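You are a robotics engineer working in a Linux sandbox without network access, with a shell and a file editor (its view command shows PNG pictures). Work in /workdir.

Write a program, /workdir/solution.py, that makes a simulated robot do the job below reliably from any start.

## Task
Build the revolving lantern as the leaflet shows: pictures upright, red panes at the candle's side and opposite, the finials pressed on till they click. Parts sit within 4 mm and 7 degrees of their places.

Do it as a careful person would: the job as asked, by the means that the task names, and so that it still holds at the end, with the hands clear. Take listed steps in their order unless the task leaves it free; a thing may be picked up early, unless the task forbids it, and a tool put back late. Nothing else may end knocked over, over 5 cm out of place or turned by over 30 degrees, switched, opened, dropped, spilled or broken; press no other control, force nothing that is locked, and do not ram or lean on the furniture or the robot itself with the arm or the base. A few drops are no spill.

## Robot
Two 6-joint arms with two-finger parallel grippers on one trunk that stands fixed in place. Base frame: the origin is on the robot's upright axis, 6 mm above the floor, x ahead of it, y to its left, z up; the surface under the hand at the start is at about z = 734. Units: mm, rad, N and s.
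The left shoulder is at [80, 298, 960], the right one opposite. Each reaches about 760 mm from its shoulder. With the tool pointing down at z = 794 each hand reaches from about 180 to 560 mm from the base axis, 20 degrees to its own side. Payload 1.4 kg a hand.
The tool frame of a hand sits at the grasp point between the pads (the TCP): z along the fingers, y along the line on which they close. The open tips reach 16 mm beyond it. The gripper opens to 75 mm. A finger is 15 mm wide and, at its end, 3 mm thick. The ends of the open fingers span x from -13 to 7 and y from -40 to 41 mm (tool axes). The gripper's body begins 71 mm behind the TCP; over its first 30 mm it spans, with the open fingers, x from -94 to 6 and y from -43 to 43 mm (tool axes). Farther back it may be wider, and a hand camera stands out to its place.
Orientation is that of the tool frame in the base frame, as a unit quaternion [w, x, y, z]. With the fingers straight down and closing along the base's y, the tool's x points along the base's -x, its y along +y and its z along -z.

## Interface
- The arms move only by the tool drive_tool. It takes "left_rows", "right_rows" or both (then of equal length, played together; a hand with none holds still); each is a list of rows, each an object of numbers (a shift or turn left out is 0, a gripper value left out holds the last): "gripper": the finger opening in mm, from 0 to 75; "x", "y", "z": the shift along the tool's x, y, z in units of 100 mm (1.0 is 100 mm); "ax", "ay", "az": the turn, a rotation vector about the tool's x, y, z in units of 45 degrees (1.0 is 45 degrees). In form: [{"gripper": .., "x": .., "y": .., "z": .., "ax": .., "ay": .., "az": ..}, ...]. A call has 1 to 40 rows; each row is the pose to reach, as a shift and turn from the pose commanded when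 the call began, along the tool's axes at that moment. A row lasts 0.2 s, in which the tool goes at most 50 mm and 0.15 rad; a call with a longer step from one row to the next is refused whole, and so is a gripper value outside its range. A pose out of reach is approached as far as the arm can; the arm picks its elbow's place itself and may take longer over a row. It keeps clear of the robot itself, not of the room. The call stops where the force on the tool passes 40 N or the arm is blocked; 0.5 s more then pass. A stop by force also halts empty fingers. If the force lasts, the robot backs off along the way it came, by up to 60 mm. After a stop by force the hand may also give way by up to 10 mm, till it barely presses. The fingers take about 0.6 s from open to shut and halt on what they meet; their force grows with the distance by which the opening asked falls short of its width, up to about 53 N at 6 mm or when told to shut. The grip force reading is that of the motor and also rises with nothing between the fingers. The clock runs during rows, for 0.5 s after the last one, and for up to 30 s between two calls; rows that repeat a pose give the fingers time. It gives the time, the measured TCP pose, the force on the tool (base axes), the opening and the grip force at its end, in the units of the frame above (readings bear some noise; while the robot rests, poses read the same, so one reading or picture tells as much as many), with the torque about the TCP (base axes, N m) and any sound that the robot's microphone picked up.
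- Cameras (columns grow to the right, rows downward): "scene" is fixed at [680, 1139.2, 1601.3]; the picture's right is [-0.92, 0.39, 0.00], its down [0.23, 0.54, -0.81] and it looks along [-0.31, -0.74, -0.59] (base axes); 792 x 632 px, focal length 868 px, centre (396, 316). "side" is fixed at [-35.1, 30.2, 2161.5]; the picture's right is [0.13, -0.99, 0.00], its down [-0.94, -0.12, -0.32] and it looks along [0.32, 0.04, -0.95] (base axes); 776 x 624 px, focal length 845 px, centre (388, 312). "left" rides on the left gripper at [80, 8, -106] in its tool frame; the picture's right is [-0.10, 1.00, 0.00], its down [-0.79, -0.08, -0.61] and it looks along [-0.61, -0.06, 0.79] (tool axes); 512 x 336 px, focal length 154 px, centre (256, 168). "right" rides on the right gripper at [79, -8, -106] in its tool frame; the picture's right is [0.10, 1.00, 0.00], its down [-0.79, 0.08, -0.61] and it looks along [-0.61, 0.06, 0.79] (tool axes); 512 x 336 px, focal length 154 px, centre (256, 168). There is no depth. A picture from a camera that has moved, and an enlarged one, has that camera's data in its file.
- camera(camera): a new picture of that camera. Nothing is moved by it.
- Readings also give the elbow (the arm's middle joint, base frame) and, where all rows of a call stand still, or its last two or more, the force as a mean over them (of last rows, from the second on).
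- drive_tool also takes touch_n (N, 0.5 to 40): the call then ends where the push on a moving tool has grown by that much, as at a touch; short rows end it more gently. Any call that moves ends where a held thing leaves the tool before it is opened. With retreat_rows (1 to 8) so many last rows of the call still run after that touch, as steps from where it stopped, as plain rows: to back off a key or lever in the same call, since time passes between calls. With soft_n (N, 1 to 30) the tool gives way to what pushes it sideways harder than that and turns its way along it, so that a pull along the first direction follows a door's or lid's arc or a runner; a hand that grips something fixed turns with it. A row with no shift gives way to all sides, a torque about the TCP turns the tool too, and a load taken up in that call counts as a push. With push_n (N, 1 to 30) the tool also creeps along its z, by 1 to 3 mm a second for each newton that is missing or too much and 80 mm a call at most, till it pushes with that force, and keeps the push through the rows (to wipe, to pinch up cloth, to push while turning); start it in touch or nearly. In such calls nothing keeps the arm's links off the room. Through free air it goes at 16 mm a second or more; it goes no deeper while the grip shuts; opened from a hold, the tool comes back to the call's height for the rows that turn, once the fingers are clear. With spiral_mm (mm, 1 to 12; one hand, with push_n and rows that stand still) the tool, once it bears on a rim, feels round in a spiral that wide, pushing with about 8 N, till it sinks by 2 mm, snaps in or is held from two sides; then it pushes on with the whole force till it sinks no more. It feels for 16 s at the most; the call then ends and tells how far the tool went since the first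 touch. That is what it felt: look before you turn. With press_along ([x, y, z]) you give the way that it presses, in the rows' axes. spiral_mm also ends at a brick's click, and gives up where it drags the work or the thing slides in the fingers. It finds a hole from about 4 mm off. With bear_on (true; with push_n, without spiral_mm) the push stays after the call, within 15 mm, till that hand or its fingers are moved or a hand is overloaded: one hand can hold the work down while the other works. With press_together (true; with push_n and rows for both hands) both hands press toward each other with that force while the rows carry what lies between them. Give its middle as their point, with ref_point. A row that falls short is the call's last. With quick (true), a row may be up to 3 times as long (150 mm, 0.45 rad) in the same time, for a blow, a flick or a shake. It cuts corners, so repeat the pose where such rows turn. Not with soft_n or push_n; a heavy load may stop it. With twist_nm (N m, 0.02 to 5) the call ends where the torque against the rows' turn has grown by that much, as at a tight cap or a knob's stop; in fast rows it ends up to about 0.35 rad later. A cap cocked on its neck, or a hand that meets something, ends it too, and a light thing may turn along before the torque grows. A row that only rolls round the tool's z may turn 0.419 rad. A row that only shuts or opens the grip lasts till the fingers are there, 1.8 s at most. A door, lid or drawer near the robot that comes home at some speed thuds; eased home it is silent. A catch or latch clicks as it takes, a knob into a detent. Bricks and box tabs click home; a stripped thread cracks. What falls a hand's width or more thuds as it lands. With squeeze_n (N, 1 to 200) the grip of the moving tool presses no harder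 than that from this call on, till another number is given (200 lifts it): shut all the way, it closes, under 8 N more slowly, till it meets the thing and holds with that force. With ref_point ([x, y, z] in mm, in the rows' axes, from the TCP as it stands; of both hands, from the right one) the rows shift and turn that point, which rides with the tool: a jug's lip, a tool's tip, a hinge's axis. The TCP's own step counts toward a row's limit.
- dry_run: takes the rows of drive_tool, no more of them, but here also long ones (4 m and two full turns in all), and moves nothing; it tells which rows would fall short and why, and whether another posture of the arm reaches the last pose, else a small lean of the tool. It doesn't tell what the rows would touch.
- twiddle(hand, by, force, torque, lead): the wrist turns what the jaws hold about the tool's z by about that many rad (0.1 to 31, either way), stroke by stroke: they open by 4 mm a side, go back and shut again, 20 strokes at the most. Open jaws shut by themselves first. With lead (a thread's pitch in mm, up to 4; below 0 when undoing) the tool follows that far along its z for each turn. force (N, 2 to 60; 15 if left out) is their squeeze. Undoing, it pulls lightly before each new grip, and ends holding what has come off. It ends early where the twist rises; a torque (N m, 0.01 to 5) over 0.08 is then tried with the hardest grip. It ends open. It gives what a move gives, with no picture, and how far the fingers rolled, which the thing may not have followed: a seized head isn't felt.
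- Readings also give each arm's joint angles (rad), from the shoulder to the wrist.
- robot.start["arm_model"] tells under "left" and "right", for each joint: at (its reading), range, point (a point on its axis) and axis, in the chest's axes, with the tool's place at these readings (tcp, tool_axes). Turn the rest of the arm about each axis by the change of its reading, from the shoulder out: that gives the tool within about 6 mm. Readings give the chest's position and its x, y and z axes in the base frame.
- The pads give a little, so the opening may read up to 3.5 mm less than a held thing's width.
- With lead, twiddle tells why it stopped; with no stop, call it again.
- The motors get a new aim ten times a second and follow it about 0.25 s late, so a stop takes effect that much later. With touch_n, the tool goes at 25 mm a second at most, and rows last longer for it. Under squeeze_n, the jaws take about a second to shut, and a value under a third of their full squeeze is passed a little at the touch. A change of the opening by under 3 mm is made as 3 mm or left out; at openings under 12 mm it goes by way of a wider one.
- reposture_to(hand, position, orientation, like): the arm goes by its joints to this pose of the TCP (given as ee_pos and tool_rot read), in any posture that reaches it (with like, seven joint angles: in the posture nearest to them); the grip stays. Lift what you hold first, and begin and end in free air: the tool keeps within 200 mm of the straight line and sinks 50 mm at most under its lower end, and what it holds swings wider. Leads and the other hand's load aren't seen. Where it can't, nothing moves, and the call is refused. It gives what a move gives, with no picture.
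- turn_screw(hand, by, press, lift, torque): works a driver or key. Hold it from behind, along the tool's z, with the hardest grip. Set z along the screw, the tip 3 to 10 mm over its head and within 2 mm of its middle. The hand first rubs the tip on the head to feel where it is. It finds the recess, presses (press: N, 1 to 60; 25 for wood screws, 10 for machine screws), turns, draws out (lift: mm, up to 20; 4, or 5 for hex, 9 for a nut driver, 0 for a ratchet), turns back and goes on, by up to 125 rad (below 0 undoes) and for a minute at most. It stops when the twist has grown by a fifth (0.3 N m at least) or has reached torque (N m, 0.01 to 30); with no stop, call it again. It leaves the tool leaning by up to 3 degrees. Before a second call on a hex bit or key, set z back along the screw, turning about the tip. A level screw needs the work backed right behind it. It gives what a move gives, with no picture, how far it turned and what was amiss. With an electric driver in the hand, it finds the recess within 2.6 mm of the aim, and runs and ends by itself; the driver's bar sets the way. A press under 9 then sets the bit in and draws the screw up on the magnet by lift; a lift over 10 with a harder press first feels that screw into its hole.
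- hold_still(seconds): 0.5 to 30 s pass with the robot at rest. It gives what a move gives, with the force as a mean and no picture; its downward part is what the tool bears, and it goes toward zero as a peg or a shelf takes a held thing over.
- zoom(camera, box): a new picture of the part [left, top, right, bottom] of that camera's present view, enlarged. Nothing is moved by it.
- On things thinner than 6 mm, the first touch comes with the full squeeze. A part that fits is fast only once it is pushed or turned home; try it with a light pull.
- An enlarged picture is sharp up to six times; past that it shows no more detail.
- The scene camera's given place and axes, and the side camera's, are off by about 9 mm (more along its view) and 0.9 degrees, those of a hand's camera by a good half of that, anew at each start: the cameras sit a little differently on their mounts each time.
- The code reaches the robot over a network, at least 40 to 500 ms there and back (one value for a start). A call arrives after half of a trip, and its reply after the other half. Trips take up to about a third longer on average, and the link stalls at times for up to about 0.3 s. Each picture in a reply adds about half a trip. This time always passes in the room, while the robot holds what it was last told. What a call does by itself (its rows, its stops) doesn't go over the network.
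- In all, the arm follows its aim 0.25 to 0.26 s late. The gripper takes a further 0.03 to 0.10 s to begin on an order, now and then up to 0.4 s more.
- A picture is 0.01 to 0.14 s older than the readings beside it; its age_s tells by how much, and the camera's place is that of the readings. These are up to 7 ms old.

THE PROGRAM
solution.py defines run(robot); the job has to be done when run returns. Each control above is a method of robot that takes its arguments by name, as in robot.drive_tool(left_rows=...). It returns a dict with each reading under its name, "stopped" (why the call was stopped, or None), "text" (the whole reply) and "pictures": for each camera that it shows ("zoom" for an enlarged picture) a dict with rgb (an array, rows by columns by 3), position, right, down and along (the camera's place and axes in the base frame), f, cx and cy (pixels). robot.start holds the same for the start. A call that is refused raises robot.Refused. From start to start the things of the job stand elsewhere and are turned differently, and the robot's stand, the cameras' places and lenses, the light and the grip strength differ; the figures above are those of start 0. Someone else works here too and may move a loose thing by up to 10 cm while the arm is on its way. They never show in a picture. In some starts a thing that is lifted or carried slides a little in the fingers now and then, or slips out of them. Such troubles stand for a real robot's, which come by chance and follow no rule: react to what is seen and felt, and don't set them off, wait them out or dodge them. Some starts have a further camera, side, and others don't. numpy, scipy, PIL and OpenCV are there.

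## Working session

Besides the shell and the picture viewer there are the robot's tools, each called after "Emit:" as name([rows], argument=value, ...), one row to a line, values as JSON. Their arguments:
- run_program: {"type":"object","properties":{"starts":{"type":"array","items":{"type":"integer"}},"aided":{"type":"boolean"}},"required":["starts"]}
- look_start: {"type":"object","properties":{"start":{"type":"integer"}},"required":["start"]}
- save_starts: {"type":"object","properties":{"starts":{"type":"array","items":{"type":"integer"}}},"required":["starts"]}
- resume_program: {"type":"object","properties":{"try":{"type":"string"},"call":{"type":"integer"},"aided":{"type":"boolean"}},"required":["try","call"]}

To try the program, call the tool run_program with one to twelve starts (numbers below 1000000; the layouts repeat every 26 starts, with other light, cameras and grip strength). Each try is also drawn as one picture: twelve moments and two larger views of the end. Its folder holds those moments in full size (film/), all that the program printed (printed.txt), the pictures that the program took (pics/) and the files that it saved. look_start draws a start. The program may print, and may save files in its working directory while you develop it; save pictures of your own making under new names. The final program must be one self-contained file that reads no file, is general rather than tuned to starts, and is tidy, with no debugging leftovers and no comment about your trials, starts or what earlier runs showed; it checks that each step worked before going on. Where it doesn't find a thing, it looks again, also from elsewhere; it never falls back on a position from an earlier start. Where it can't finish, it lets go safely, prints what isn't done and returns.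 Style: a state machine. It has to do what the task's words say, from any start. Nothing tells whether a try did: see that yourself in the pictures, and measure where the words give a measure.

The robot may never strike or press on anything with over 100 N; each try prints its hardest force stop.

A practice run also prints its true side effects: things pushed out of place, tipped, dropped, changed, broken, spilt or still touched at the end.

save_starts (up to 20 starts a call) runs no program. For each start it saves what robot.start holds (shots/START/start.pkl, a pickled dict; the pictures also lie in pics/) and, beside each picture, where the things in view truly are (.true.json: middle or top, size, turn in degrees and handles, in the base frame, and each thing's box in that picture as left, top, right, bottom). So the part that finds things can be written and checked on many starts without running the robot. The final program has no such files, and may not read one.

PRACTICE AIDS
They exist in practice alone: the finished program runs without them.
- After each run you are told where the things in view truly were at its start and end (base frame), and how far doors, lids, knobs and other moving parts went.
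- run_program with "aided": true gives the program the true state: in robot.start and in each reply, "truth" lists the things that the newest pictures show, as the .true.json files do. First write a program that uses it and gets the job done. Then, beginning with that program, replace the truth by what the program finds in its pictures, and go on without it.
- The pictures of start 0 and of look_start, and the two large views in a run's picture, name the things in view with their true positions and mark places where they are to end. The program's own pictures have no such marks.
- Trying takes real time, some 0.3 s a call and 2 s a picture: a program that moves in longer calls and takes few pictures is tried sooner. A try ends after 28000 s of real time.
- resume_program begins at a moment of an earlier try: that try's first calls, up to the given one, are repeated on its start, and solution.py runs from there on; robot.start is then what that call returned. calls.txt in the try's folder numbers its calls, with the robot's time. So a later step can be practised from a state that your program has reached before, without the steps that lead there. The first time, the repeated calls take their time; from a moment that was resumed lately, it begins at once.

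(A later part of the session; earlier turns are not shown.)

Emit:
run_program(starts=[12,21], aided=true)

```text
start 12: the program ran to its end; ended at 176 s after 153 calls; force stops 0; side effects: none; picture: runs/008_start12/film.png
truly, at the start (base frame, mm): lantern base middle [454.0, 57.0, 745.0], turned -56.0 degrees; lantern post middle [546.0, -180.0, 823.0], turned -99.0 degrees; lantern post middle [537.0, -234.0, 823.0], turned -99.0 degrees; lantern post middle [529.0, -289.0, 823.0], turned -99.0 degrees; lantern post middle [520.0, -343.0, 823.0], turned -99.0 degrees; lantern pane middle [558.0, 377.0, 804.0], turned -130.0 degrees; lantern pane middle [585.0, 354.0, 804.0], turned -130.0 degrees; lantern pane middle [615.0, 329.0, 804.0], turned -130.0 degrees; lantern pane middle [643.0, 305.0, 804.0], turned -130.0 degrees; battery candle middle [410.0, -297.0, 758.0], turned 43.0 degrees; spindle middle [554.0, -126.0, 811.0], turned -99.0 degrees; vane wheel middle [290.0, -383.0, 768.0], turned 172.0 degrees; top frame middle [388.0, 324.0, 740.0], turned 6.0 degrees; finial middle [451.0, -176.0, 744.0], turned -15.0 degrees; finial middle [384.0, -78.0, 744.0], turned 127.0 degrees; finial middle [334.0, -144.0, 744.0], turned 91.0 degrees
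truly, at the end (base frame, mm): lantern base middle [454.0, 57.0, 745.0], turned -56.0 degrees; lantern post middle [546.0, -180.0, 823.0], turned -99.0 degrees; lantern post middle [537.0, -234.0, 823.0], turned -99.0 degrees; lantern post middle [529.0, -289.0, 823.0], turned -99.0 degrees; lantern post middle [520.0, -343.0, 823.0], turned -99.0 degrees; lantern pane middle [558.0, 377.0, 804.0], turned -130.0 degrees; lantern pane middle [585.0, 354.0, 804.0], turned -130.0 degrees; lantern pane middle [615.0, 329.0, 804.0], turned -130.0 degrees; lantern pane middle [643.0, 305.0, 804.0], turned -130.0 degrees; battery candle middle [410.0, -297.0, 758.0], turned 43.0 degrees; spindle middle [554.0, -126.0, 811.0], turned -99.0 degrees; vane wheel middle [290.0, -383.0, 768.0], turned 172.0 degrees; top frame middle [388.0, 324.0, 740.0], turned 6.0 degrees; finial middle [451.0, -176.0, 744.0], turned -15.0 degrees; finial middle [384.0, -78.0, 744.0], turned 127.0 degrees; finial middle [334.0, -144.0, 744.0], turned 91.0 degrees
 1.7] creep [ 0.1 -0.1 -0. ]
[420, 50, 900] 0 10 [-0.2 -2.  -3.6  3.3] [0.9 1.5 2.9 3.1] [0.2 0.4 1.4 1.1] [0.2 0.2 1.1 0.9] creep [0.  0.  0.1]
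[420, 50, 900] 0 3 [-0.8 -0.7 -1.5  1.3] [0.7 1.1 0.3 1.6] [1.1 0.4 0.3 1.5] [-1.2 -1.8 -2.7  3.1] creep [ 0.1  0.1 -0.3]
[420, 50, 900] 0 1 [-0.1 -0.8 -0.7  1. ] [-0.9 -0.5 -1.1  1.4] [-1.1 -0.2 -0.6  1.5] [0.5 0.6 0.9 1.3] creep [ 0.   0.1 -0. ]
[420, 50, 900] 0 3 [-1.7  1.7 -0.7  2.4] [-1.4  0.8 -0.6  1.6] [-0.2 -1.4 -1.4  2.3] [1.  0.5 3.6 1.5] creep [0. 0. 0.]
[420, 50, 900] 0 1 [-0.8 -0.6 -0.5  1.2] [-0.1  0.2  0.5  0.4] [0.8 1.4 2.7 1.7] [1.4 1.5 1.1 2.8] creep [-0.2 -0.5 -0.8]
[420, 50, 900] 1 10 [ 3.6 -2.   4.1  4.5] [-0.2  0.8  0.3  1.3] [-0.8 -1.8 -1.6  3. ] [1.7 1.9 3.6 4. ] creep [-0.  -0.  -0.2]
[420, 50, 900] 1 3 [-2.5 -1.9 -0.9  3.7] [-1.9 -1.1 -4.1  3.6] [0.6 1.3 1.1 2.3] [-1.1 -0.8 -1.8  1.9] creep [0. 0. 0.]
[420, 50, 900] 1 1 [-0.7 -2.  -0.3  2.8] [ 0.1 -0.4 -0.6  0.3] [1.2 1.  2.1 2.3] [1.3 1.1 1.6 2.6] creep [0. 0. 0.]
[420, 50, 900] 1 3 [ 1.1 -1.4 -0.4  2.1] [-0.  -2.1  0.3  2.6] [-1.4 -0.1 -0.3  1.8] [-0.   0.1 -0.3  0.4] creep [0. 0. 0.]
[420, 50, 900] 1 1 [0.2 1.1 1.5 1.6] [ 0.3  0.2 -0.2  0.3] [-0.3 -0.6 -0.8  1. ] [1.6 1.5 3.  3.2] creep [0. 0. 0.]
[330, -50, 1000] 0 10 [ 0.1 -0.  -0.6  0.4] [-0.4  0.2  0.3  0.6] [-0.6 -0.2 -1.8  1. ] [-0.6 -0.1 -1.3  0.8] creep [ 0.1 -0.  -0.1]
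[330, -50, 1000] 0 3 [-0.  -2.   0.1  2. ] [-0.8  0.1 -0.4  1.2] [1.3 0.  0.5 1.7] [0.7 0.6 0.8 1.1] creep [ 0. -0.  0.]
[330, -50, 1000] 0 1 [-0.6 -0.6 -0.7  0.9] [0.7 0.6 1.1 0.8] [ 0.1 -0.1 -0.4  0.5] [ 0.1 -0.1 -0.2  0.4] creep [-0.1  0.1 -0.1]
[330, -50, 1000] 0 3 [-0.7 -1.8 -0.5  1.9] [ 0.2 -1.   0.6  0.9] [ 0.2  0.4 -0.2  0.5] [ 0.4 -0.5  0.1  1. ] creep [-0.1  0.2 -0.1]
[330, -50, 1000] 0 1 [-0.5  0.5 -0.6  0.8] [0.4 0.8 1.6 1.3] [0.4 0.8 1.7 1.3] [-0.2  0.1  0.3  0.2] creep [0. 0. 0.]
[330, -50, 1000] 1 10 [ 0.7 -0.9 -2.7  1.2] [-1.5 -0.1 -3.   2.2] [-1.2  0.2 -0.9  1.5] [-0.6  0.3  0.6  0.6] creep [0. 0. 0.]
[330, -50, 1000] 1 3 [ 2.1 -1.2  0.8  2.7] [-1.6  0.3 -0.6  2.2] [ 0.6  1.1 -0.1  1.8] [ 0.1  0.7 -0.   0.8] creep [0. 0. 0.]
[330, -50, 1000] 1 1 [-0.5  0.  -0.7  1. ] [ 0.3  0.7 -0.2  1. ] [-1.3 -0.6  0.2  2.1] [-0.2  0.1 -0.6  0.4] creep [-0.  0. -0.]
[330, -50, 1000] 1 3 [ 1.4 -1.3 -0.9  1.7] [-0.6  0.1  0.3  0.5] [-1.2  1.   0.2  1.7] [-0.6  0.6  0.4  1.1] creep [0. 0. 0.]
[330, -50, 1000] 1 1 [0.7 0.9 0.2 1.4] [-0.2  0.2 -0.2  0.5] [-0.2  0.2 -0.3  0.4] [-0.1  0.1 -0.3  0.4] creep [0. 0. 0.]

start 21: the program ran to its end; ended at 171 s after 153 calls; force stops 0; side effects: none; picture: runs/008_start21/film.png
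truly, at the start (base frame, mm): lantern base middle [464.0, 26.0, 743.0], turned 7.0 degrees; lantern post middle [538.0, -162.0, 822.0], turned -83.0 degrees; lantern post middle [545.0, -216.0, 822.0], turned -83.0 degrees; lantern post middle [552.0, -271.0, 822.0], turned -83.0 degrees; lantern post middle [559.0, -325.0, 822.0], turned -83.0 degrees; lantern pane middle [492.0, 321.0, 802.0], turned -73.0 degrees; lantern pane middle [526.0, 331.0, 802.0], turned -73.0 degrees; lantern pane middle [564.0, 343.0, 802.0], turned -73.0 degrees; lantern pane middle [598.0, 354.0, 802.0], turned -73.0 degrees; battery candle middle [396.0, -280.0, 756.0], turned -39.0 degrees; spindle middle [531.0, -107.0, 810.0], turned -83.0 degrees; vane wheel middle [400.0, -399.0, 766.0], turned 126.0 degrees; top frame middle [322.0, 224.0, 738.0], turned 4.0 degrees; finial middle [330.0, -18.0, 743.0], turned -103.0 degrees; finial middle [307.0, -169.0, 743.0], turned 54.0 degrees; finial middle [248.0, -231.0, 743.0], turned -161.0 degrees
truly, at the end (base frame, mm): lantern base middle [464.0, 26.0, 743.0], turned 7.0 degrees; lantern post middle [538.0, -162.0, 822.0], turned -83.0 degrees; lantern post middle [545.0, -216.0, 822.0], turned -83.0 degrees; lantern post middle [552.0, -271.0, 822.0], turned -83.0 degrees; lantern post middle [559.0, -325.0, 822.0], turned -83.0 degrees; lantern pane middle [492.0, 321.0, 802.0], turned -73.0 degrees; lantern pane middle [526.0, 331.0, 802.0], turned -73.0 degrees; lantern pane middle [564.0, 343.0, 802.0], turned -73.0 degrees; lantern pane middle [598.0, 354.0, 802.0], turned -73.0 degrees; battery candle middle [396.0, -280.0, 756.0], turned -39.0 degrees; spindle middle [531.0, -107.0, 810.0], turned -83.0 degrees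; vane wheel middle [400.0, -399.0, 766.0], turned 126.0 degrees; top frame middle [322.0, 224.0, 738.0], turned 4.0 degrees; finial middle [330.0, -18.0, 743.0], turned -103.0 degrees; finial middle [307.0, -169.0, 743.0], turned 54.0 degrees; finial middle [248.0, -231.0, 743.0], turned -161.0 degrees
0.]
[420, 50, 900] 0 10 [-0.2 -0.4 -1.9  1.6] [-0.1  0.3  0.9  0.7] [ 0.5 -1.2 -1.6  1.9] [ 0.1 -1.6  1.7  2.1] creep [0.7 0.5 0.4]
[420, 50, 900] 0 3 [1.1 1.4 0.8 2.3] [0.2 0.2 0.5 0.4] [-0.4 -0.4 -0.2  0.8] [0.8 0.9 0.2 1.8] creep [-0.  0.  0.]
[420, 50, 900] 0 1 [-0.4 -1.1 -0.8  1.3] [-0.3 -0.9 -1.4  1.3] [0.3 0.5 2.4 0.8] [-0.2  0.2 -0.2  0.5] creep [-0.  -0.  -0.2]
[420, 50, 900] 0 3 [-1.5  0.4 -1.3  1.8] [0.2 0.1 0.5 0.3] [-0.  -0.4 -0.5  0.5] [-0.1  0.  -0.8  0.4] creep [ 0.  -0.  -0.1]
[420, 50, 900] 0 1 [-0.3  0.1  0.6  0.2] [-0.2  0.   0.7  0.1] [-0.   0.2  0.6  0.5] [ 0.3  0.4 -0.3  0.4] creep [-0.   0.   0.1]
[420, 50, 900] 1 10 [ 2.3 -0.4  0.5  2.2] [0.  1.1 0.8 1.3] [-0.3  0.2 -1.1  0.4] [-0.6  0.1  1.6  1. ] creep [0. 0. 0.]
[420, 50, 900] 1 3 [-0.6  0.4 -0.8  0.6] [-0.1  0.3  0.6  0.4] [-0.4 -0.  -0.4  0.5] [-0.2 -0.2 -0.4  0.4] creep [0. 0. 0.]
[420, 50, 900] 1 1 [ 0.8 -0.  -0.7  1. ] [ 0.5  0.1 -0.2  0.6] [ 0.2 -0.3 -0.5  0.6] [-0.7 -1.4  0.2  2.4] creep [0. 0. 0.]
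[420, 50, 900] 1 3 [ 2.1 -1.   0.6  2.5] [-0.5  0.4 -0.1  0.7] [-0.9 -0.1 -0.7  1.3] [-0.7 -0.6  0.1  1.4] creep [0. 0. 0.]
[420, 50, 900] 1 1 [-0.4  0.7  0.5  0.8] [-0.4  0.7  0.5  0.8] [-0.2  1.   0.3  1.1] [-0.  -0.3 -0.4  1. ] creep [0. 0. 0.]
[330, -50, 1000] 0 10 [ 0.3  0.2 -1.   0.1] [-1.9 -1.8  0.3  2.9] [-0.1 -0.3  0.4  0.3] [1.3 0.7 0.  2.1] creep [0. 0. 0.]
[330, -50, 1000] 0 3 [ 1.6 -0.6  0.7  2. ] [-0.3  1.1 -0.4  1.3] [-2.1 -1.1 -0.9  2.9] [-0.   0.4 -0.2  0.8] creep [0.3 0.3 0. ]
[330, -50, 1000] 0 1 [ 0.3 -0.   0.3  0.4] [0.5 0.4 0.2 1. ] [0.6 0.3 0.1 1. ] [0.2 0.4 0.3 0.8] creep [-0.   0.  -0.1]
[330, -50, 1000] 0 3 [ 1.9  0.1 -0.7  1.9] [-0.2  0.1  0.3  0.2] [-0.5 -0.4 -0.9  1.1] [0.4 0.2 1.6 0.9] creep [-0.1  0.1 -0. ]
[330, -50, 1000] 0 1 [-0.1 -0.7 -1.   0.8] [ 0.5 -0.3 -1.2  0.9] [-0.1 -0.2 -1.3  0.8] [ 0.1 -0.   0.8  0.5] creep [-0.  -0.  -0.1]
[330, -50, 1000] 1 10 [ 0.3 -0.8  0.1  0.4] [-1.1 -1.3 -0.5  2.3] [0.7 1.5 0.8 2.4] [-0.2  0.7 -0.1  0.9] creep [0.  0.  0.1]
[330, -50, 1000] 1 3 [ 0.7 -0.9  0.9  0.9] [-0.2 -0.1  0.9  0.4] [-0.1  0.1  0.9  0.2] [-0.3 -0.1  0.4  0.5] creep [0. 0. 0.]
[330, -50, 1000] 1 1 [ 0.6 -0.1 -0.8  0.8] [-0.5 -0.4  0.2  0.5] [-0.3 -0.3  0.1  0.1] [-1.2 -1.1 -0.2  2.2] creep [0. 0. 0.]
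[330, -50, 1000] 1 3 [-0.6 -0.7 -2.7  1.7] [-0.6 -0.6 -0.9  1.7] [-0.2 -0.3 -0.3  0.6] [0.1 0.1 0.1 0.1] creep [0. 0. 0.]
[330, -50, 1000] 1 1 [-0.8  0.7 -0.9  1.3] [-0.6  0.3  0.7  0.8] [0.8 1.5 0.3 2.4] [-1.2 -0.2 -0.   1.7] creep [0. 0. 0.]
```

```bash
cd /workdir && ls -la . src tmp runs && wc -l src/*
```

```text
.:
total 56
drwxr-xr-x  8 agent agent  4096 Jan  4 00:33 .
drwxr-xr-x 22 root  root   4096 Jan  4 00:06 ..
drwxr-xr-x  2 agent agent  4096 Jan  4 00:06 pics
drwxr-xr-x 11 agent agent  4096 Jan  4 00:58 runs
drwxr-xr-x 42 agent agent  4096 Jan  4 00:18 shots
-rw-r--r--  1 agent agent 19267 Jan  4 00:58 solution.py
drwxr-xr-x  2 agent agent  4096 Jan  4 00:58 src
drwxr-xr-x  3 agent agent  4096 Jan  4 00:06 start0
drwxr-xr-x  2 agent agent  4096 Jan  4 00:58 tmp

runs:
total 44
drwxr-xr-x 11 agent agent 4096 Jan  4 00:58 .
drwxr-xr-x  8 agent agent 4096 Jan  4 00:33 ..
drwxr-xr-x  4 agent agent 4096 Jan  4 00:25 003_start0
drwxr-xr-x  4 agent agent 4096 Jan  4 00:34 004_start0
drwxr-xr-x  4 agent agent 4096 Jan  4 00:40 005_start14
drwxr-xr-x  4 agent agent 4096 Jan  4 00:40 005_start20
drwxr-xr-x  4 agent agent 4096 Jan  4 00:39 005_start5
drwxr-xr-x  4 agent agent 4096 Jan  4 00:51 006_start20
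drwxr-xr-x  4 agent agent 4096 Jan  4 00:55 007_start20
drwxr-xr-x  4 agent agent 4096 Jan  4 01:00 008_start12
drwxr-xr-x  4 agent agent 4096 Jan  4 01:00 008_start21

src:
total 44
drwxr-xr-x 2 agent agent  4096 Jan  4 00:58 .
drwxr-xr-x 8 agent agent  4096 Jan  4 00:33 ..
-rw-r--r-- 1 agent agent  3156 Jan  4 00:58 10_geometry.py
-rw-r--r-- 1 agent agent  2513 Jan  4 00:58 20_belief.py
-rw-r--r-- 1 agent agent 12508 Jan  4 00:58 30_arm.py
-rw-r--r-- 1 agent agent  2663 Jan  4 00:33 kin.py
-rw-r--r-- 1 agent agent  5728 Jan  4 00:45 vis0.py

tmp:
total 32424
drwxr-xr-x 2 agent agent     4096 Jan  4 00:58 .
drwxr-xr-x 8 agent agent     4096 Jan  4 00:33 ..
-rw-r--r-- 1 agent agent  2598510 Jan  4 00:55 a.png
-rw-r--r-- 1 agent agent  3034760 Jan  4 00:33 b.png
-rw-r--r-- 1 agent agent     2105 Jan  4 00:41 c1.py
-rw-r--r-- 1 agent agent     2398 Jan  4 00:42 c2.py
-rw-r--r-- 1 agent agent     1720 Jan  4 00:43 c3.py
-rw-r--r-- 1 agent agent     2809 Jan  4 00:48 c4.py
-rw-r--r-- 1 agent agent     1162 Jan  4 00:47 c5.py
-rw-r--r-- 1 agent agent      736 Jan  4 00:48 c6.py
-rw-r--r-- 1 agent agent 12874066 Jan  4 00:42 cal.pkl
-rw-r--r-- 1 agent agent 12892323 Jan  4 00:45 cal2.pkl
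-rw-r--r-- 1 agent agent     1335 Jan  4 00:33 e1.py
-rw-r--r-- 1 agent agent     2153 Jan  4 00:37 e2.py
-rw-r--r-- 1 agent agent     3645 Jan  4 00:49 e3.py
-rw-r--r-- 1 agent agent     4121 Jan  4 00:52 e4.py
-rw-r--r-- 1 agent agent     1090 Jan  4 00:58 e5.py
-rw-r--r-- 1 agent agent   707356 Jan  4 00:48 lin.pkl
-rw-r--r-- 1 agent agent      626 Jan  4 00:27 mont.py
-rw-r--r-- 1 agent agent      762 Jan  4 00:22 ov.py
-rw-r--r-- 1 agent agent   348035 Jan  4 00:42 rect14.png
-rw-r--r-- 1 agent agent   335003 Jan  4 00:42 rect20.png
-rw-r--r-- 1 agent agent   320489 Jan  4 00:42 rect5.png
-rw-r--r-- 1 agent agent      984 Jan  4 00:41 v1.py
-rw-r--r-- 1 agent agent      974 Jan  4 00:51 v2.py
-rw-r--r-- 1 agent agent      761 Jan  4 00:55 v3.py
  111 src/10_geometry.py
   68 src/20_belief.py
  248 src/30_arm.py
   59 src/kin.py
  108 src/vis0.py
  594 total
```

```bash
cd /workdir && cat src/10_geometry.py src/20_belief.py src/30_arm.py
```

```text
"""Builds the revolving lantern.

Units are mm, rad, N and s. Poses are 4x4 matrices; most helpers also take stacks of them.

One Kalman filter holds the arms' calibration, the cameras' mounts and the pose of every thing.
It is fed by fitting the edges of the parts' models to enlarged pictures. While one hand fits a
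part, the other hand's camera watches from the side. The job itself is the state machine in Job.
"""
import itertools

import cv2
import numpy as np
from scipy.spatial.transform import Rotation

PI = np.pi
UP = np.array([0.0, 0.0, 1.0])


class Trouble(Exception):
    """A step did not work."""


# ---------------------------------------------------------------- geometry

def pose(rotation=None, place=(0, 0, 0)):
    rotation = np.eye(3) if rotation is None else rotation
    place = np.asarray(place, float)
    T = np.zeros(np.broadcast_shapes(rotation.shape[:-2], place.shape[:-1]) + (4, 4))
    T[..., :3, :3], T[..., :3, 3], T[..., 3, 3] = rotation, place, 1
    return T


def shift(x=0.0, y=0.0, z=0.0):
    return pose(None, np.stack(np.broadcast_arrays(x, y, z), -1))


def turn(axis, angle):
    """A turn about the axis 'x', 'y' or 'z'."""
    k = "xyz".index(axis)
    i, j = (k + 1) % 3, (k + 2) % 3
    T = np.zeros(np.shape(angle) + (4, 4))
    T[..., k, k] = T[..., 3, 3] = 1
    T[..., i, i] = T[..., j, j] = np.cos(angle)
    T[..., j, i] = np.sin(angle)
    T[..., i, j] = -T[..., j, i]
    return T


def inv(T):
    R = np.swapaxes(T[..., :3, :3], -1, -2)
    return pose(R, -(R @ T[..., :3, 3:])[..., 0])


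def apply(T, points):
    points = np.asarray(points, float)
    if points.ndim == 1:
        return T[..., :3, :3] @ points + T[..., :3, 3]
    return points @ np.swapaxes(T[..., :3, :3], -1, -2) + T[..., None, :3, 3]


def from_step(step):
    """The pose for a shift and a rotation vector."""
    step = np.array(step, float)
    return pose(Rotation.from_rotvec(step[..., 3:]).as_matrix(), step[..., :3])


def to_step(T):
    return np.concatenate([T[..., :3, 3], Rotation.from_matrix(T[..., :3, :3]).as_rotvec()], -1)


def adjoint(T):
    """Takes a small step in T's own axes to the same step in the axes that T is given in."""
    R, A = T[:3, :3], np.zeros((6, 6))
    A[:3, :3] = A[3:, 3:] = R
    A[:3, 3:] = np.cross(T[:3, 3], R.T).T
    return A


def between(A, B, fractions):
    """Poses on the straight way from A to B."""
    return A @ from_step(np.multiply.outer(fractions, to_step(inv(A) @ B)))


def norm(v):
    return np.linalg.norm(v, axis=-1)


def unit(v):
    return v / (norm(v)[..., None] + 1e-12)


def wrap(angle, period=2 * PI):
    return (angle + period / 2) % period - period / 2


def yaw_of(T):
    return np.arctan2(-T[..., 0, 1], T[..., 1, 1])


def tilt_of(T):
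    return np.arccos(np.clip(T[..., 2, 2], -1, 1))


def grid(*axes):
    """All combinations of the values, as one flat array for each axis."""
    return [a.ravel() for a in np.meshgrid(*axes, indexing="ij")]


def pointing(heading, lean):
    """The tool with level jaws, its fingers leaning from straight down toward the heading."""
    return turn("z", heading) @ turn("y", PI - np.asarray(lean))


# ---------------------------------------------------------------- what is believed

class Belief:
    """The joint covariance of the errors of all nodes."""

    def __init__(self):
        self.nodes = []
        self.cov = np.zeros((0, 0))

    def add(self, node, sigma):
        n = len(self.cov)
        self.nodes.append(node)
        self.cov = np.pad(self.cov, (0, len(sigma)))
        self.cov[n:, n:] = np.diag(np.square(sigma))
        return slice(n, n + len(sigma))

    def values(self):
        return [node.value for node in self.nodes]

    def set(self, values, step=None):
        for node, value in zip(self.nodes, values):
            node.value = value if step is None else node.stepped(value, step[node.index])


def spread(mm, rad):
    return np.r_[np.broadcast_to(mm, 3), np.broadcast_to(rad, 3)].astype(float)


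class Node:
    """A frame whose pose on its parent is uncertain."""

    def __init__(self, belief, parent, value, sigma):
        self.belief, self.parent, self.value = belief, parent, value
        self.index = belief.add(self, sigma)

    @staticmethod
    def stepped(value, step):
        return value @ from_step(step)

    def world(self):
        return self.value if self.parent is None else self.parent.world() @ self.value

    def motion(self):
        """How each error in the belief moves this frame, as small steps in the base frame."""
        M = np.zeros((6, len(self.belief.cov))) if self.parent is None else self.parent.motion()
        M[:, self.index] = adjoint(self.world())
        return M

    def put(self, parent, world, sigma, axes=None):
        """Forgets what was known and sets the frame on a parent."""
        self.parent, self.value = parent, inv(parent.world()) @ world
        self.belief.cov[self.index] = self.belief.cov[:, self.index] = 0
        self.doubt(sigma, axes)

    def doubt(self, sigma, axes=None):
        """Adds uncertainty, given in some frame; by default upright axes at the node."""
        world = self.world()
        A = adjoint(inv(world) @ (shift(*world[:3, 3]) if axes is None else axes)) * sigma
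        self.belief.cov[self.index, self.index] += A @ A.T

    def fade(self, keep, sigma):
        """Lets a passing error about zero partly give way to a new one."""
        self.value = from_step(to_step(self.value) * keep)
        self.belief.cov[self.index] *= keep
        self.belief.cov[:, self.index] *= keep
        self.belief.cov[self.index, self.index] += np.diag(sigma ** 2) * (1 - keep ** 2)


# ---------------------------------------------------------------- the arms

STIFFNESS = np.array([80.0, 80, 80, 10, 10, 10])      # N m / rad
SAG = np.array([0, 0.8, 0.6, 2.5, 4, 2]) * 1e-3       # rad / N m, beyond the motors
PLAY = np.array([2.2, 0.3, 0, 0, 0.8, 0.7]) * 1e-3    # rad that a link trails its motor
FRICTION = np.array([4.0, 6, 5, 6, 5, 5]) * 1e-3      # rad that a motor trails its aim ...
FRICTION_BY_LOAD = np.array([0, 0.7, 0.5, 2, 2, 2]) * 1e-3    # ... and more for each N m
WOBBLE = spread(0.5, 0.002)                           # what the calibration leaves unexplained


class Linkage:
    """Joints: azimuth, shoulder, elbow (0 when straight), wrist pitch, wrist yaw, roll."""

    def __init__(self, start, side):
        model, used = start["arm_model"][side], [0, 1, 3, 4, 5, 6]
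        chest = pose(Rotation.from_matrix(np.transpose(start["chest axes"])).as_matrix(), start["chest position"])
        points = apply(chest, np.array(model["point"])[used])
        axes = unit(np.array(model["axis"])[used] @ chest[:3, :3].T)
        self.first_pose = chest @ pose(Rotation.from_matrix(np.transpose(model["tool_axes"])).as_matrix(), model["tcp"])
        wrist = points[4] + axes[4] * ((points[5] - points[4]) @ axes[4])
        self.root = np.r_[points[0, :2], points[1, 2]]
        self.lengths = norm(np.diff([self.root, *points[1:4], wrist], axis=0))
        self.tcp = -apply(inv(self.first_pose), wrist)
        self.first_q = self.joints(self.first_pose)[0]
        own_axes = [F[:3, k] for F, k in zip(self.frames(self.first_q), (2, 1, 1, 1, 0, 2))]
        self.sign = np.sign((own_axes * axes).sum(1))
        self.zero = self.first_q - self.sign * np.array(model["at"])[used]
        self.low, self.high = np.sort(self.zero + self.sign * np.array(model["range"])[used].T, axis=0)
        self.low[2] = 0.15

    def from_reading(self, angles):
        return self.zero + self.sign * np.delete(angles, 2)

    def frames(self, q, stretch=0.0):
        """The frames after each of the six joints, and the tool's."""
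        out, upper, fore, hand = self.lengths + stretch
        q = np.moveaxis(q, -1, 0)
        steps = [shift(*self.root) @ turn("z", q[0]), shift(out) @ turn("y", q[1]),
                 shift(z=upper) @ turn("y", q[2]), shift(z=fore) @ turn("y", q[3]),
                 shift(z=hand) @ turn("x", q[4]), turn("z", q[5]), shift(*self.tcp)]
        return list(itertools.accumulate(steps, np.matmul))

    def tool(self, q):
        return self.frames(q)[-1]

    def joints(self, T, stretch=0.0):
        """The joint angles for tool poses, and whether the links are long enough."""
        out, upper, fore, hand = self.lengths + stretch
        wrist = apply(T, -self.tcp) - self.root
        azimuth = np.arctan2(wrist[..., 1], wrist[..., 0])
        R = turn("z", -azimuth) @ T
        pitch = np.arctan2(R[..., 0, 2], R[..., 2, 2]) % (2 * PI)
        ahead = norm(wrist[..., :2]) - out - hand * np.sin(pitch)
        above = wrist[..., 2] - hand * np.cos(pitch)
        cosine = (ahead ** 2 + above ** 2 - upper ** 2 - fore ** 2) / (2 * upper * fore)
        elbow = np.arccos(np.clip(cosine, -1, 1))
        shoulder = np.arctan2(ahead, above) - np.arctan2(fore * np.sin(elbow), upper + fore * np.cos(elbow))
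        q = [azimuth, shoulder, elbow, pitch - shoulder - elbow,
             -np.arcsin(np.clip(R[..., 1, 2], -1, 1)), np.arctan2(R[..., 1, 0], R[..., 1, 1])]
        return np.stack(q, -1), np.abs(cosine) < 1

    def jacobian(self, q, point=None):
        """The shift of a point on the tool, and the tool's turn, for each joint."""
        frames = self.frames(q)
        point = frames[-1][:3, 3] if point is None else point
        axes = np.array([F[:3, k] for F, k in zip(frames, (2, 1, 1, 1, 0, 2))])
        return np.vstack([np.cross(axes, point - np.array(frames)[:6, :3, 3]).T, axes.T])

    def weight(self, q):
        """Roughly the torques (N m) that the arm's own weight puts on its joints."""
        frames = self.frames(q)
        p = [F[..., :3, 3] for F in frames]
        masses = [(1, 1.2, (p[1] + p[2]) / 2), (2, 1.0, (p[2] + p[3]) / 2),
                  (3, 0.5, apply(frames[4], [-40, 0, 0])), (5, 0.9, apply(frames[5], [15, 0, 79]))]
        torques = [sum(-9.81e-3 * kg * (np.cross(centre - p[j], UP) * frames[j][..., :3, k]).sum(-1)
                       for link, kg, centre in masses if link >= j)
                   for j, k in enumerate((2, 1, 1, 1, 0, 2))]
        return np.stack(torques, -1)


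class Calibration:
    """The node that tells where the tool truly is for the motors' angles q."""

    SIGMA = np.r_[spread(2.5, 0.007),                       # the arm's footing
                  0.002, 0.005, 0.005, 0.04, 0.04, 0.04,    # the joints' zeros
                  1.0, 2.0, 2.0, 1.5,                       # the links' lengths
                  0.4, 0.5]                                 # the sag of arm and wrist

    def __init__(self, belief, linkage):
        self.belief, self.linkage = belief, linkage
        self.value = np.zeros(len(self.SIGMA))
        self.index = belief.add(self, self.SIGMA)
        self.q = linkage.first_q
        self.side_of_play = np.zeros(6)
        self.known = (None, None)

    @staticmethod
    def stepped(value, step):
        return value + step

    def footing(self, value):
        """The zeros' errors turn the tool, but leave its place at the start about as it is read."""
        link = self.linkage
        undo = link.first_pose[:3, 3] - link.tool(link.first_q + value[6:12])[:3, 3]
        return shift(*(link.root + undo)) @ from_step(value[:6]) @ shift(*-link.root)

    def bend(self, q, value):
        sag = SAG * (1 + np.repeat(value[16:18], 3)) * self.linkage.weight(q)
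        return value[6:12] + sag - PLAY * self.side_of_play

    def tool(self, q, value=None):
        value = self.value if value is None else value
        return self.footing(value) @ self.linkage.frames(q + self.bend(q, value), value[12:16])[-1]

    def joints(self, T):
        q, reached = self.linkage.joints(inv(self.footing(self.value)) @ T, self.value[12:16])
        return q - self.bend(q - self.value[6:12], self.value), reached

    def world(self):
        key = self.value.tobytes() + self.q.tobytes()
        if key != self.known[0]:
            self.known = (key, self.tool(self.q))
        return self.known[1]

    def motion(self):
        M, back = np.zeros((6, len(self.belief.cov))), inv(self.world())
        nudged = np.array([self.tool(self.q, self.value + d) for d in 1e-5 * np.eye(len(self.value))])
        M[:, self.index] = to_step(nudged @ back).T / 1e-5
        return M


class Arm:
    """Drives one arm so that its joints come to rest where they are wanted, in spite of friction."""

    def __init__(self, robot, belief, side):
        self.robot, self.side = robot, side
        self.linkage = Linkage(robot.start, side)
        self.calibration = Calibration(belief, self.linkage)
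        self.hand = Node(belief, self.calibration, pose(), WOBBLE)
        self.told_mount = inv(self.linkage.first_pose) @ camera_pose(robot.start["pictures"][side])
        self.commanded = self.linkage.first_pose
        self.trail = np.zeros((2, 6))       # learnt: extra lead for going backward and forward
        self.opening = robot.start[side + "_opening"]
        self.force = np.zeros(3)
        self.heard = ""
        self.held = None

    @property
    def q(self):
        return self.calibration.q

    def tool(self, q=None):
        return self.hand.world() if q is None else self.calibration.tool(q) @ self.hand.value

    def joints(self, T):
        """The joint angles for true tool poses, and how far (rad) they are inside their limits."""
        q, reached = self.calibration.joints(T @ inv(self.hand.value))
        room = np.minimum(q - self.linkage.low, self.linkage.high - q).min(-1)
        return q, np.where(reached, room, -1.0)

    def note_pose(self, T, q, sigma):
        """Takes in a read tool pose together with coarser joint angles."""
        near = self.linkage.tool(q)
        error = np.r_[T[:3, 3] - near[:3, 3], to_step(T @ inv(near))[3:]]
        scale = 1 / spread(0.15, 0.0015)
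        J = self.linkage.jacobian(q) * scale[:, None]
        q = q + np.linalg.solve(J.T @ J + np.eye(6) / sigma ** 2, J.T @ (error * scale))
        moved, calibration = q - self.q, self.calibration
        calibration.side_of_play = np.clip(calibration.side_of_play + moved / PLAY[0], -1, 1)
        calibration.q = q
        self.hand.fade(0.95 * np.exp(-norm(moved) / 0.5), WOBBLE)

    def note(self, reply):
        w, x, y, z = reply[self.side + "_tool_rot"]
        read = pose(Rotation.from_quat([x, y, z, w]).as_matrix(), reply[self.side + "_ee_pos"])
        self.note_pose(read, self.linkage.from_reading(reply[self.side + "_joint angles"]), 0.0006)
        self.opening = reply[self.side + "_opening"]
        self.force = np.array(reply.get(self.side + "_mean force", reply[self.side + "_ft_force"]))

    def send(self, aims, opening=None, **options):
        """Plays the motors' aims as rows."""
        targets = self.linkage.tool(np.array(aims))
        for first in range(0, len(targets), 40):
            part = targets[first:first + 40]
            steps = to_step(inv(self.commanded) @ part) / spread(100, PI / 4)
            rows = [dict(zip(("x", "y", "z", "ax", "ay", "az"), map(float, step))) for step in steps]
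            if opening is not None:
                rows[0]["gripper"] = float(np.clip(opening, 0, 75))
            reply = self.robot.drive_tool(**{self.side + "_rows": rows}, **options)
            self.note(reply)
            self.heard += reply["text"]
            self.commanded = self.linkage.tool(self.q) if reply["stopped"] else part[-1]
            if reply["stopped"]:
                raise Trouble(reply["stopped"])

    def follow(self, path, opening=None, push=None, free=True, **options):
        """Goes through joint angles, one a row, each aim leading by its joint's friction.

        push is a force (or one for each row) that the tool is to exert. Only moves in free air
        tell about the friction.
        """
        path = np.array(path)
        begin, at, way, aims = self.q, self.q, np.zeros(6), []
        friction = FRICTION + FRICTION_BY_LOAD * np.abs(self.linkage.weight(path))
        for q, drag in zip(path, friction):
            moves = np.abs(q - at) > 0.0005
            way, at = np.where(moves, np.sign(q - at), way), np.where(moves, q, at)
            aims.append(q + way * drag + self.trail[0] * (1 - way) / 2 + self.trail[1] * (1 + way) / 2)
        if push is not None:
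            forces = np.broadcast_to(push, (len(path), 3))
            aims = [aim + f @ self.linkage.jacobian(q)[:3] / 1000 / STIFFNESS for aim, q, f in zip(aims, path, forces)]
        aims = np.clip(aims, self.linkage.low, self.linkage.high)
        self.send(self.spaced(self.linkage.joints(self.commanded)[0], aims, 48, 0.145), opening, **options)
        if free:
            short = np.clip(path[-1] - self.q, -0.008, 0.008)
            tells = (np.abs(self.q - begin) > 0.001) | (short * way > 0.0007)
            self.trail += 0.7 * short * tells * np.array([way < 0, way > 0])

    def spaced(self, begin, corners, mm, rad):
        """Joint angles through the corners, such that no step of the tool exceeds mm or rad."""
        out = []
        for end in corners:
            for count in itertools.count(1):
                leg = np.linspace(begin, end, count + 1)
                T = self.linkage.tool(leg)
                steps = to_step(inv(T[:-1]) @ T[1:])
                if norm(steps[:, :3]).max() <= mm and norm(steps[:, 3:]).max() <= rad:
                    break
            out += list(leg[1:])
            begin = end
        return out

    def line(self, goal, mm=10.0, rest=0, **options):
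        """Moves the tool straight to a true pose, by mm a row."""
        here = self.tool()
        step = to_step(inv(here) @ goal)
        count = int(max(norm(step[:3]) / mm, norm(step[3:]) / 0.1)) + 1
        path, room = self.joints(between(here, goal, np.minimum(np.arange(1, count + rest + 1) / count, 1)))
        if room.min() < -0.05:
            raise Trouble("a pose on the way is out of reach")
        self.follow(path, **options)


def camera_pose(picture):
    axes = np.transpose([picture["right"], picture["down"], picture["along"]])
    return pose(Rotation.from_matrix(axes).as_matrix(), picture["position"])
```

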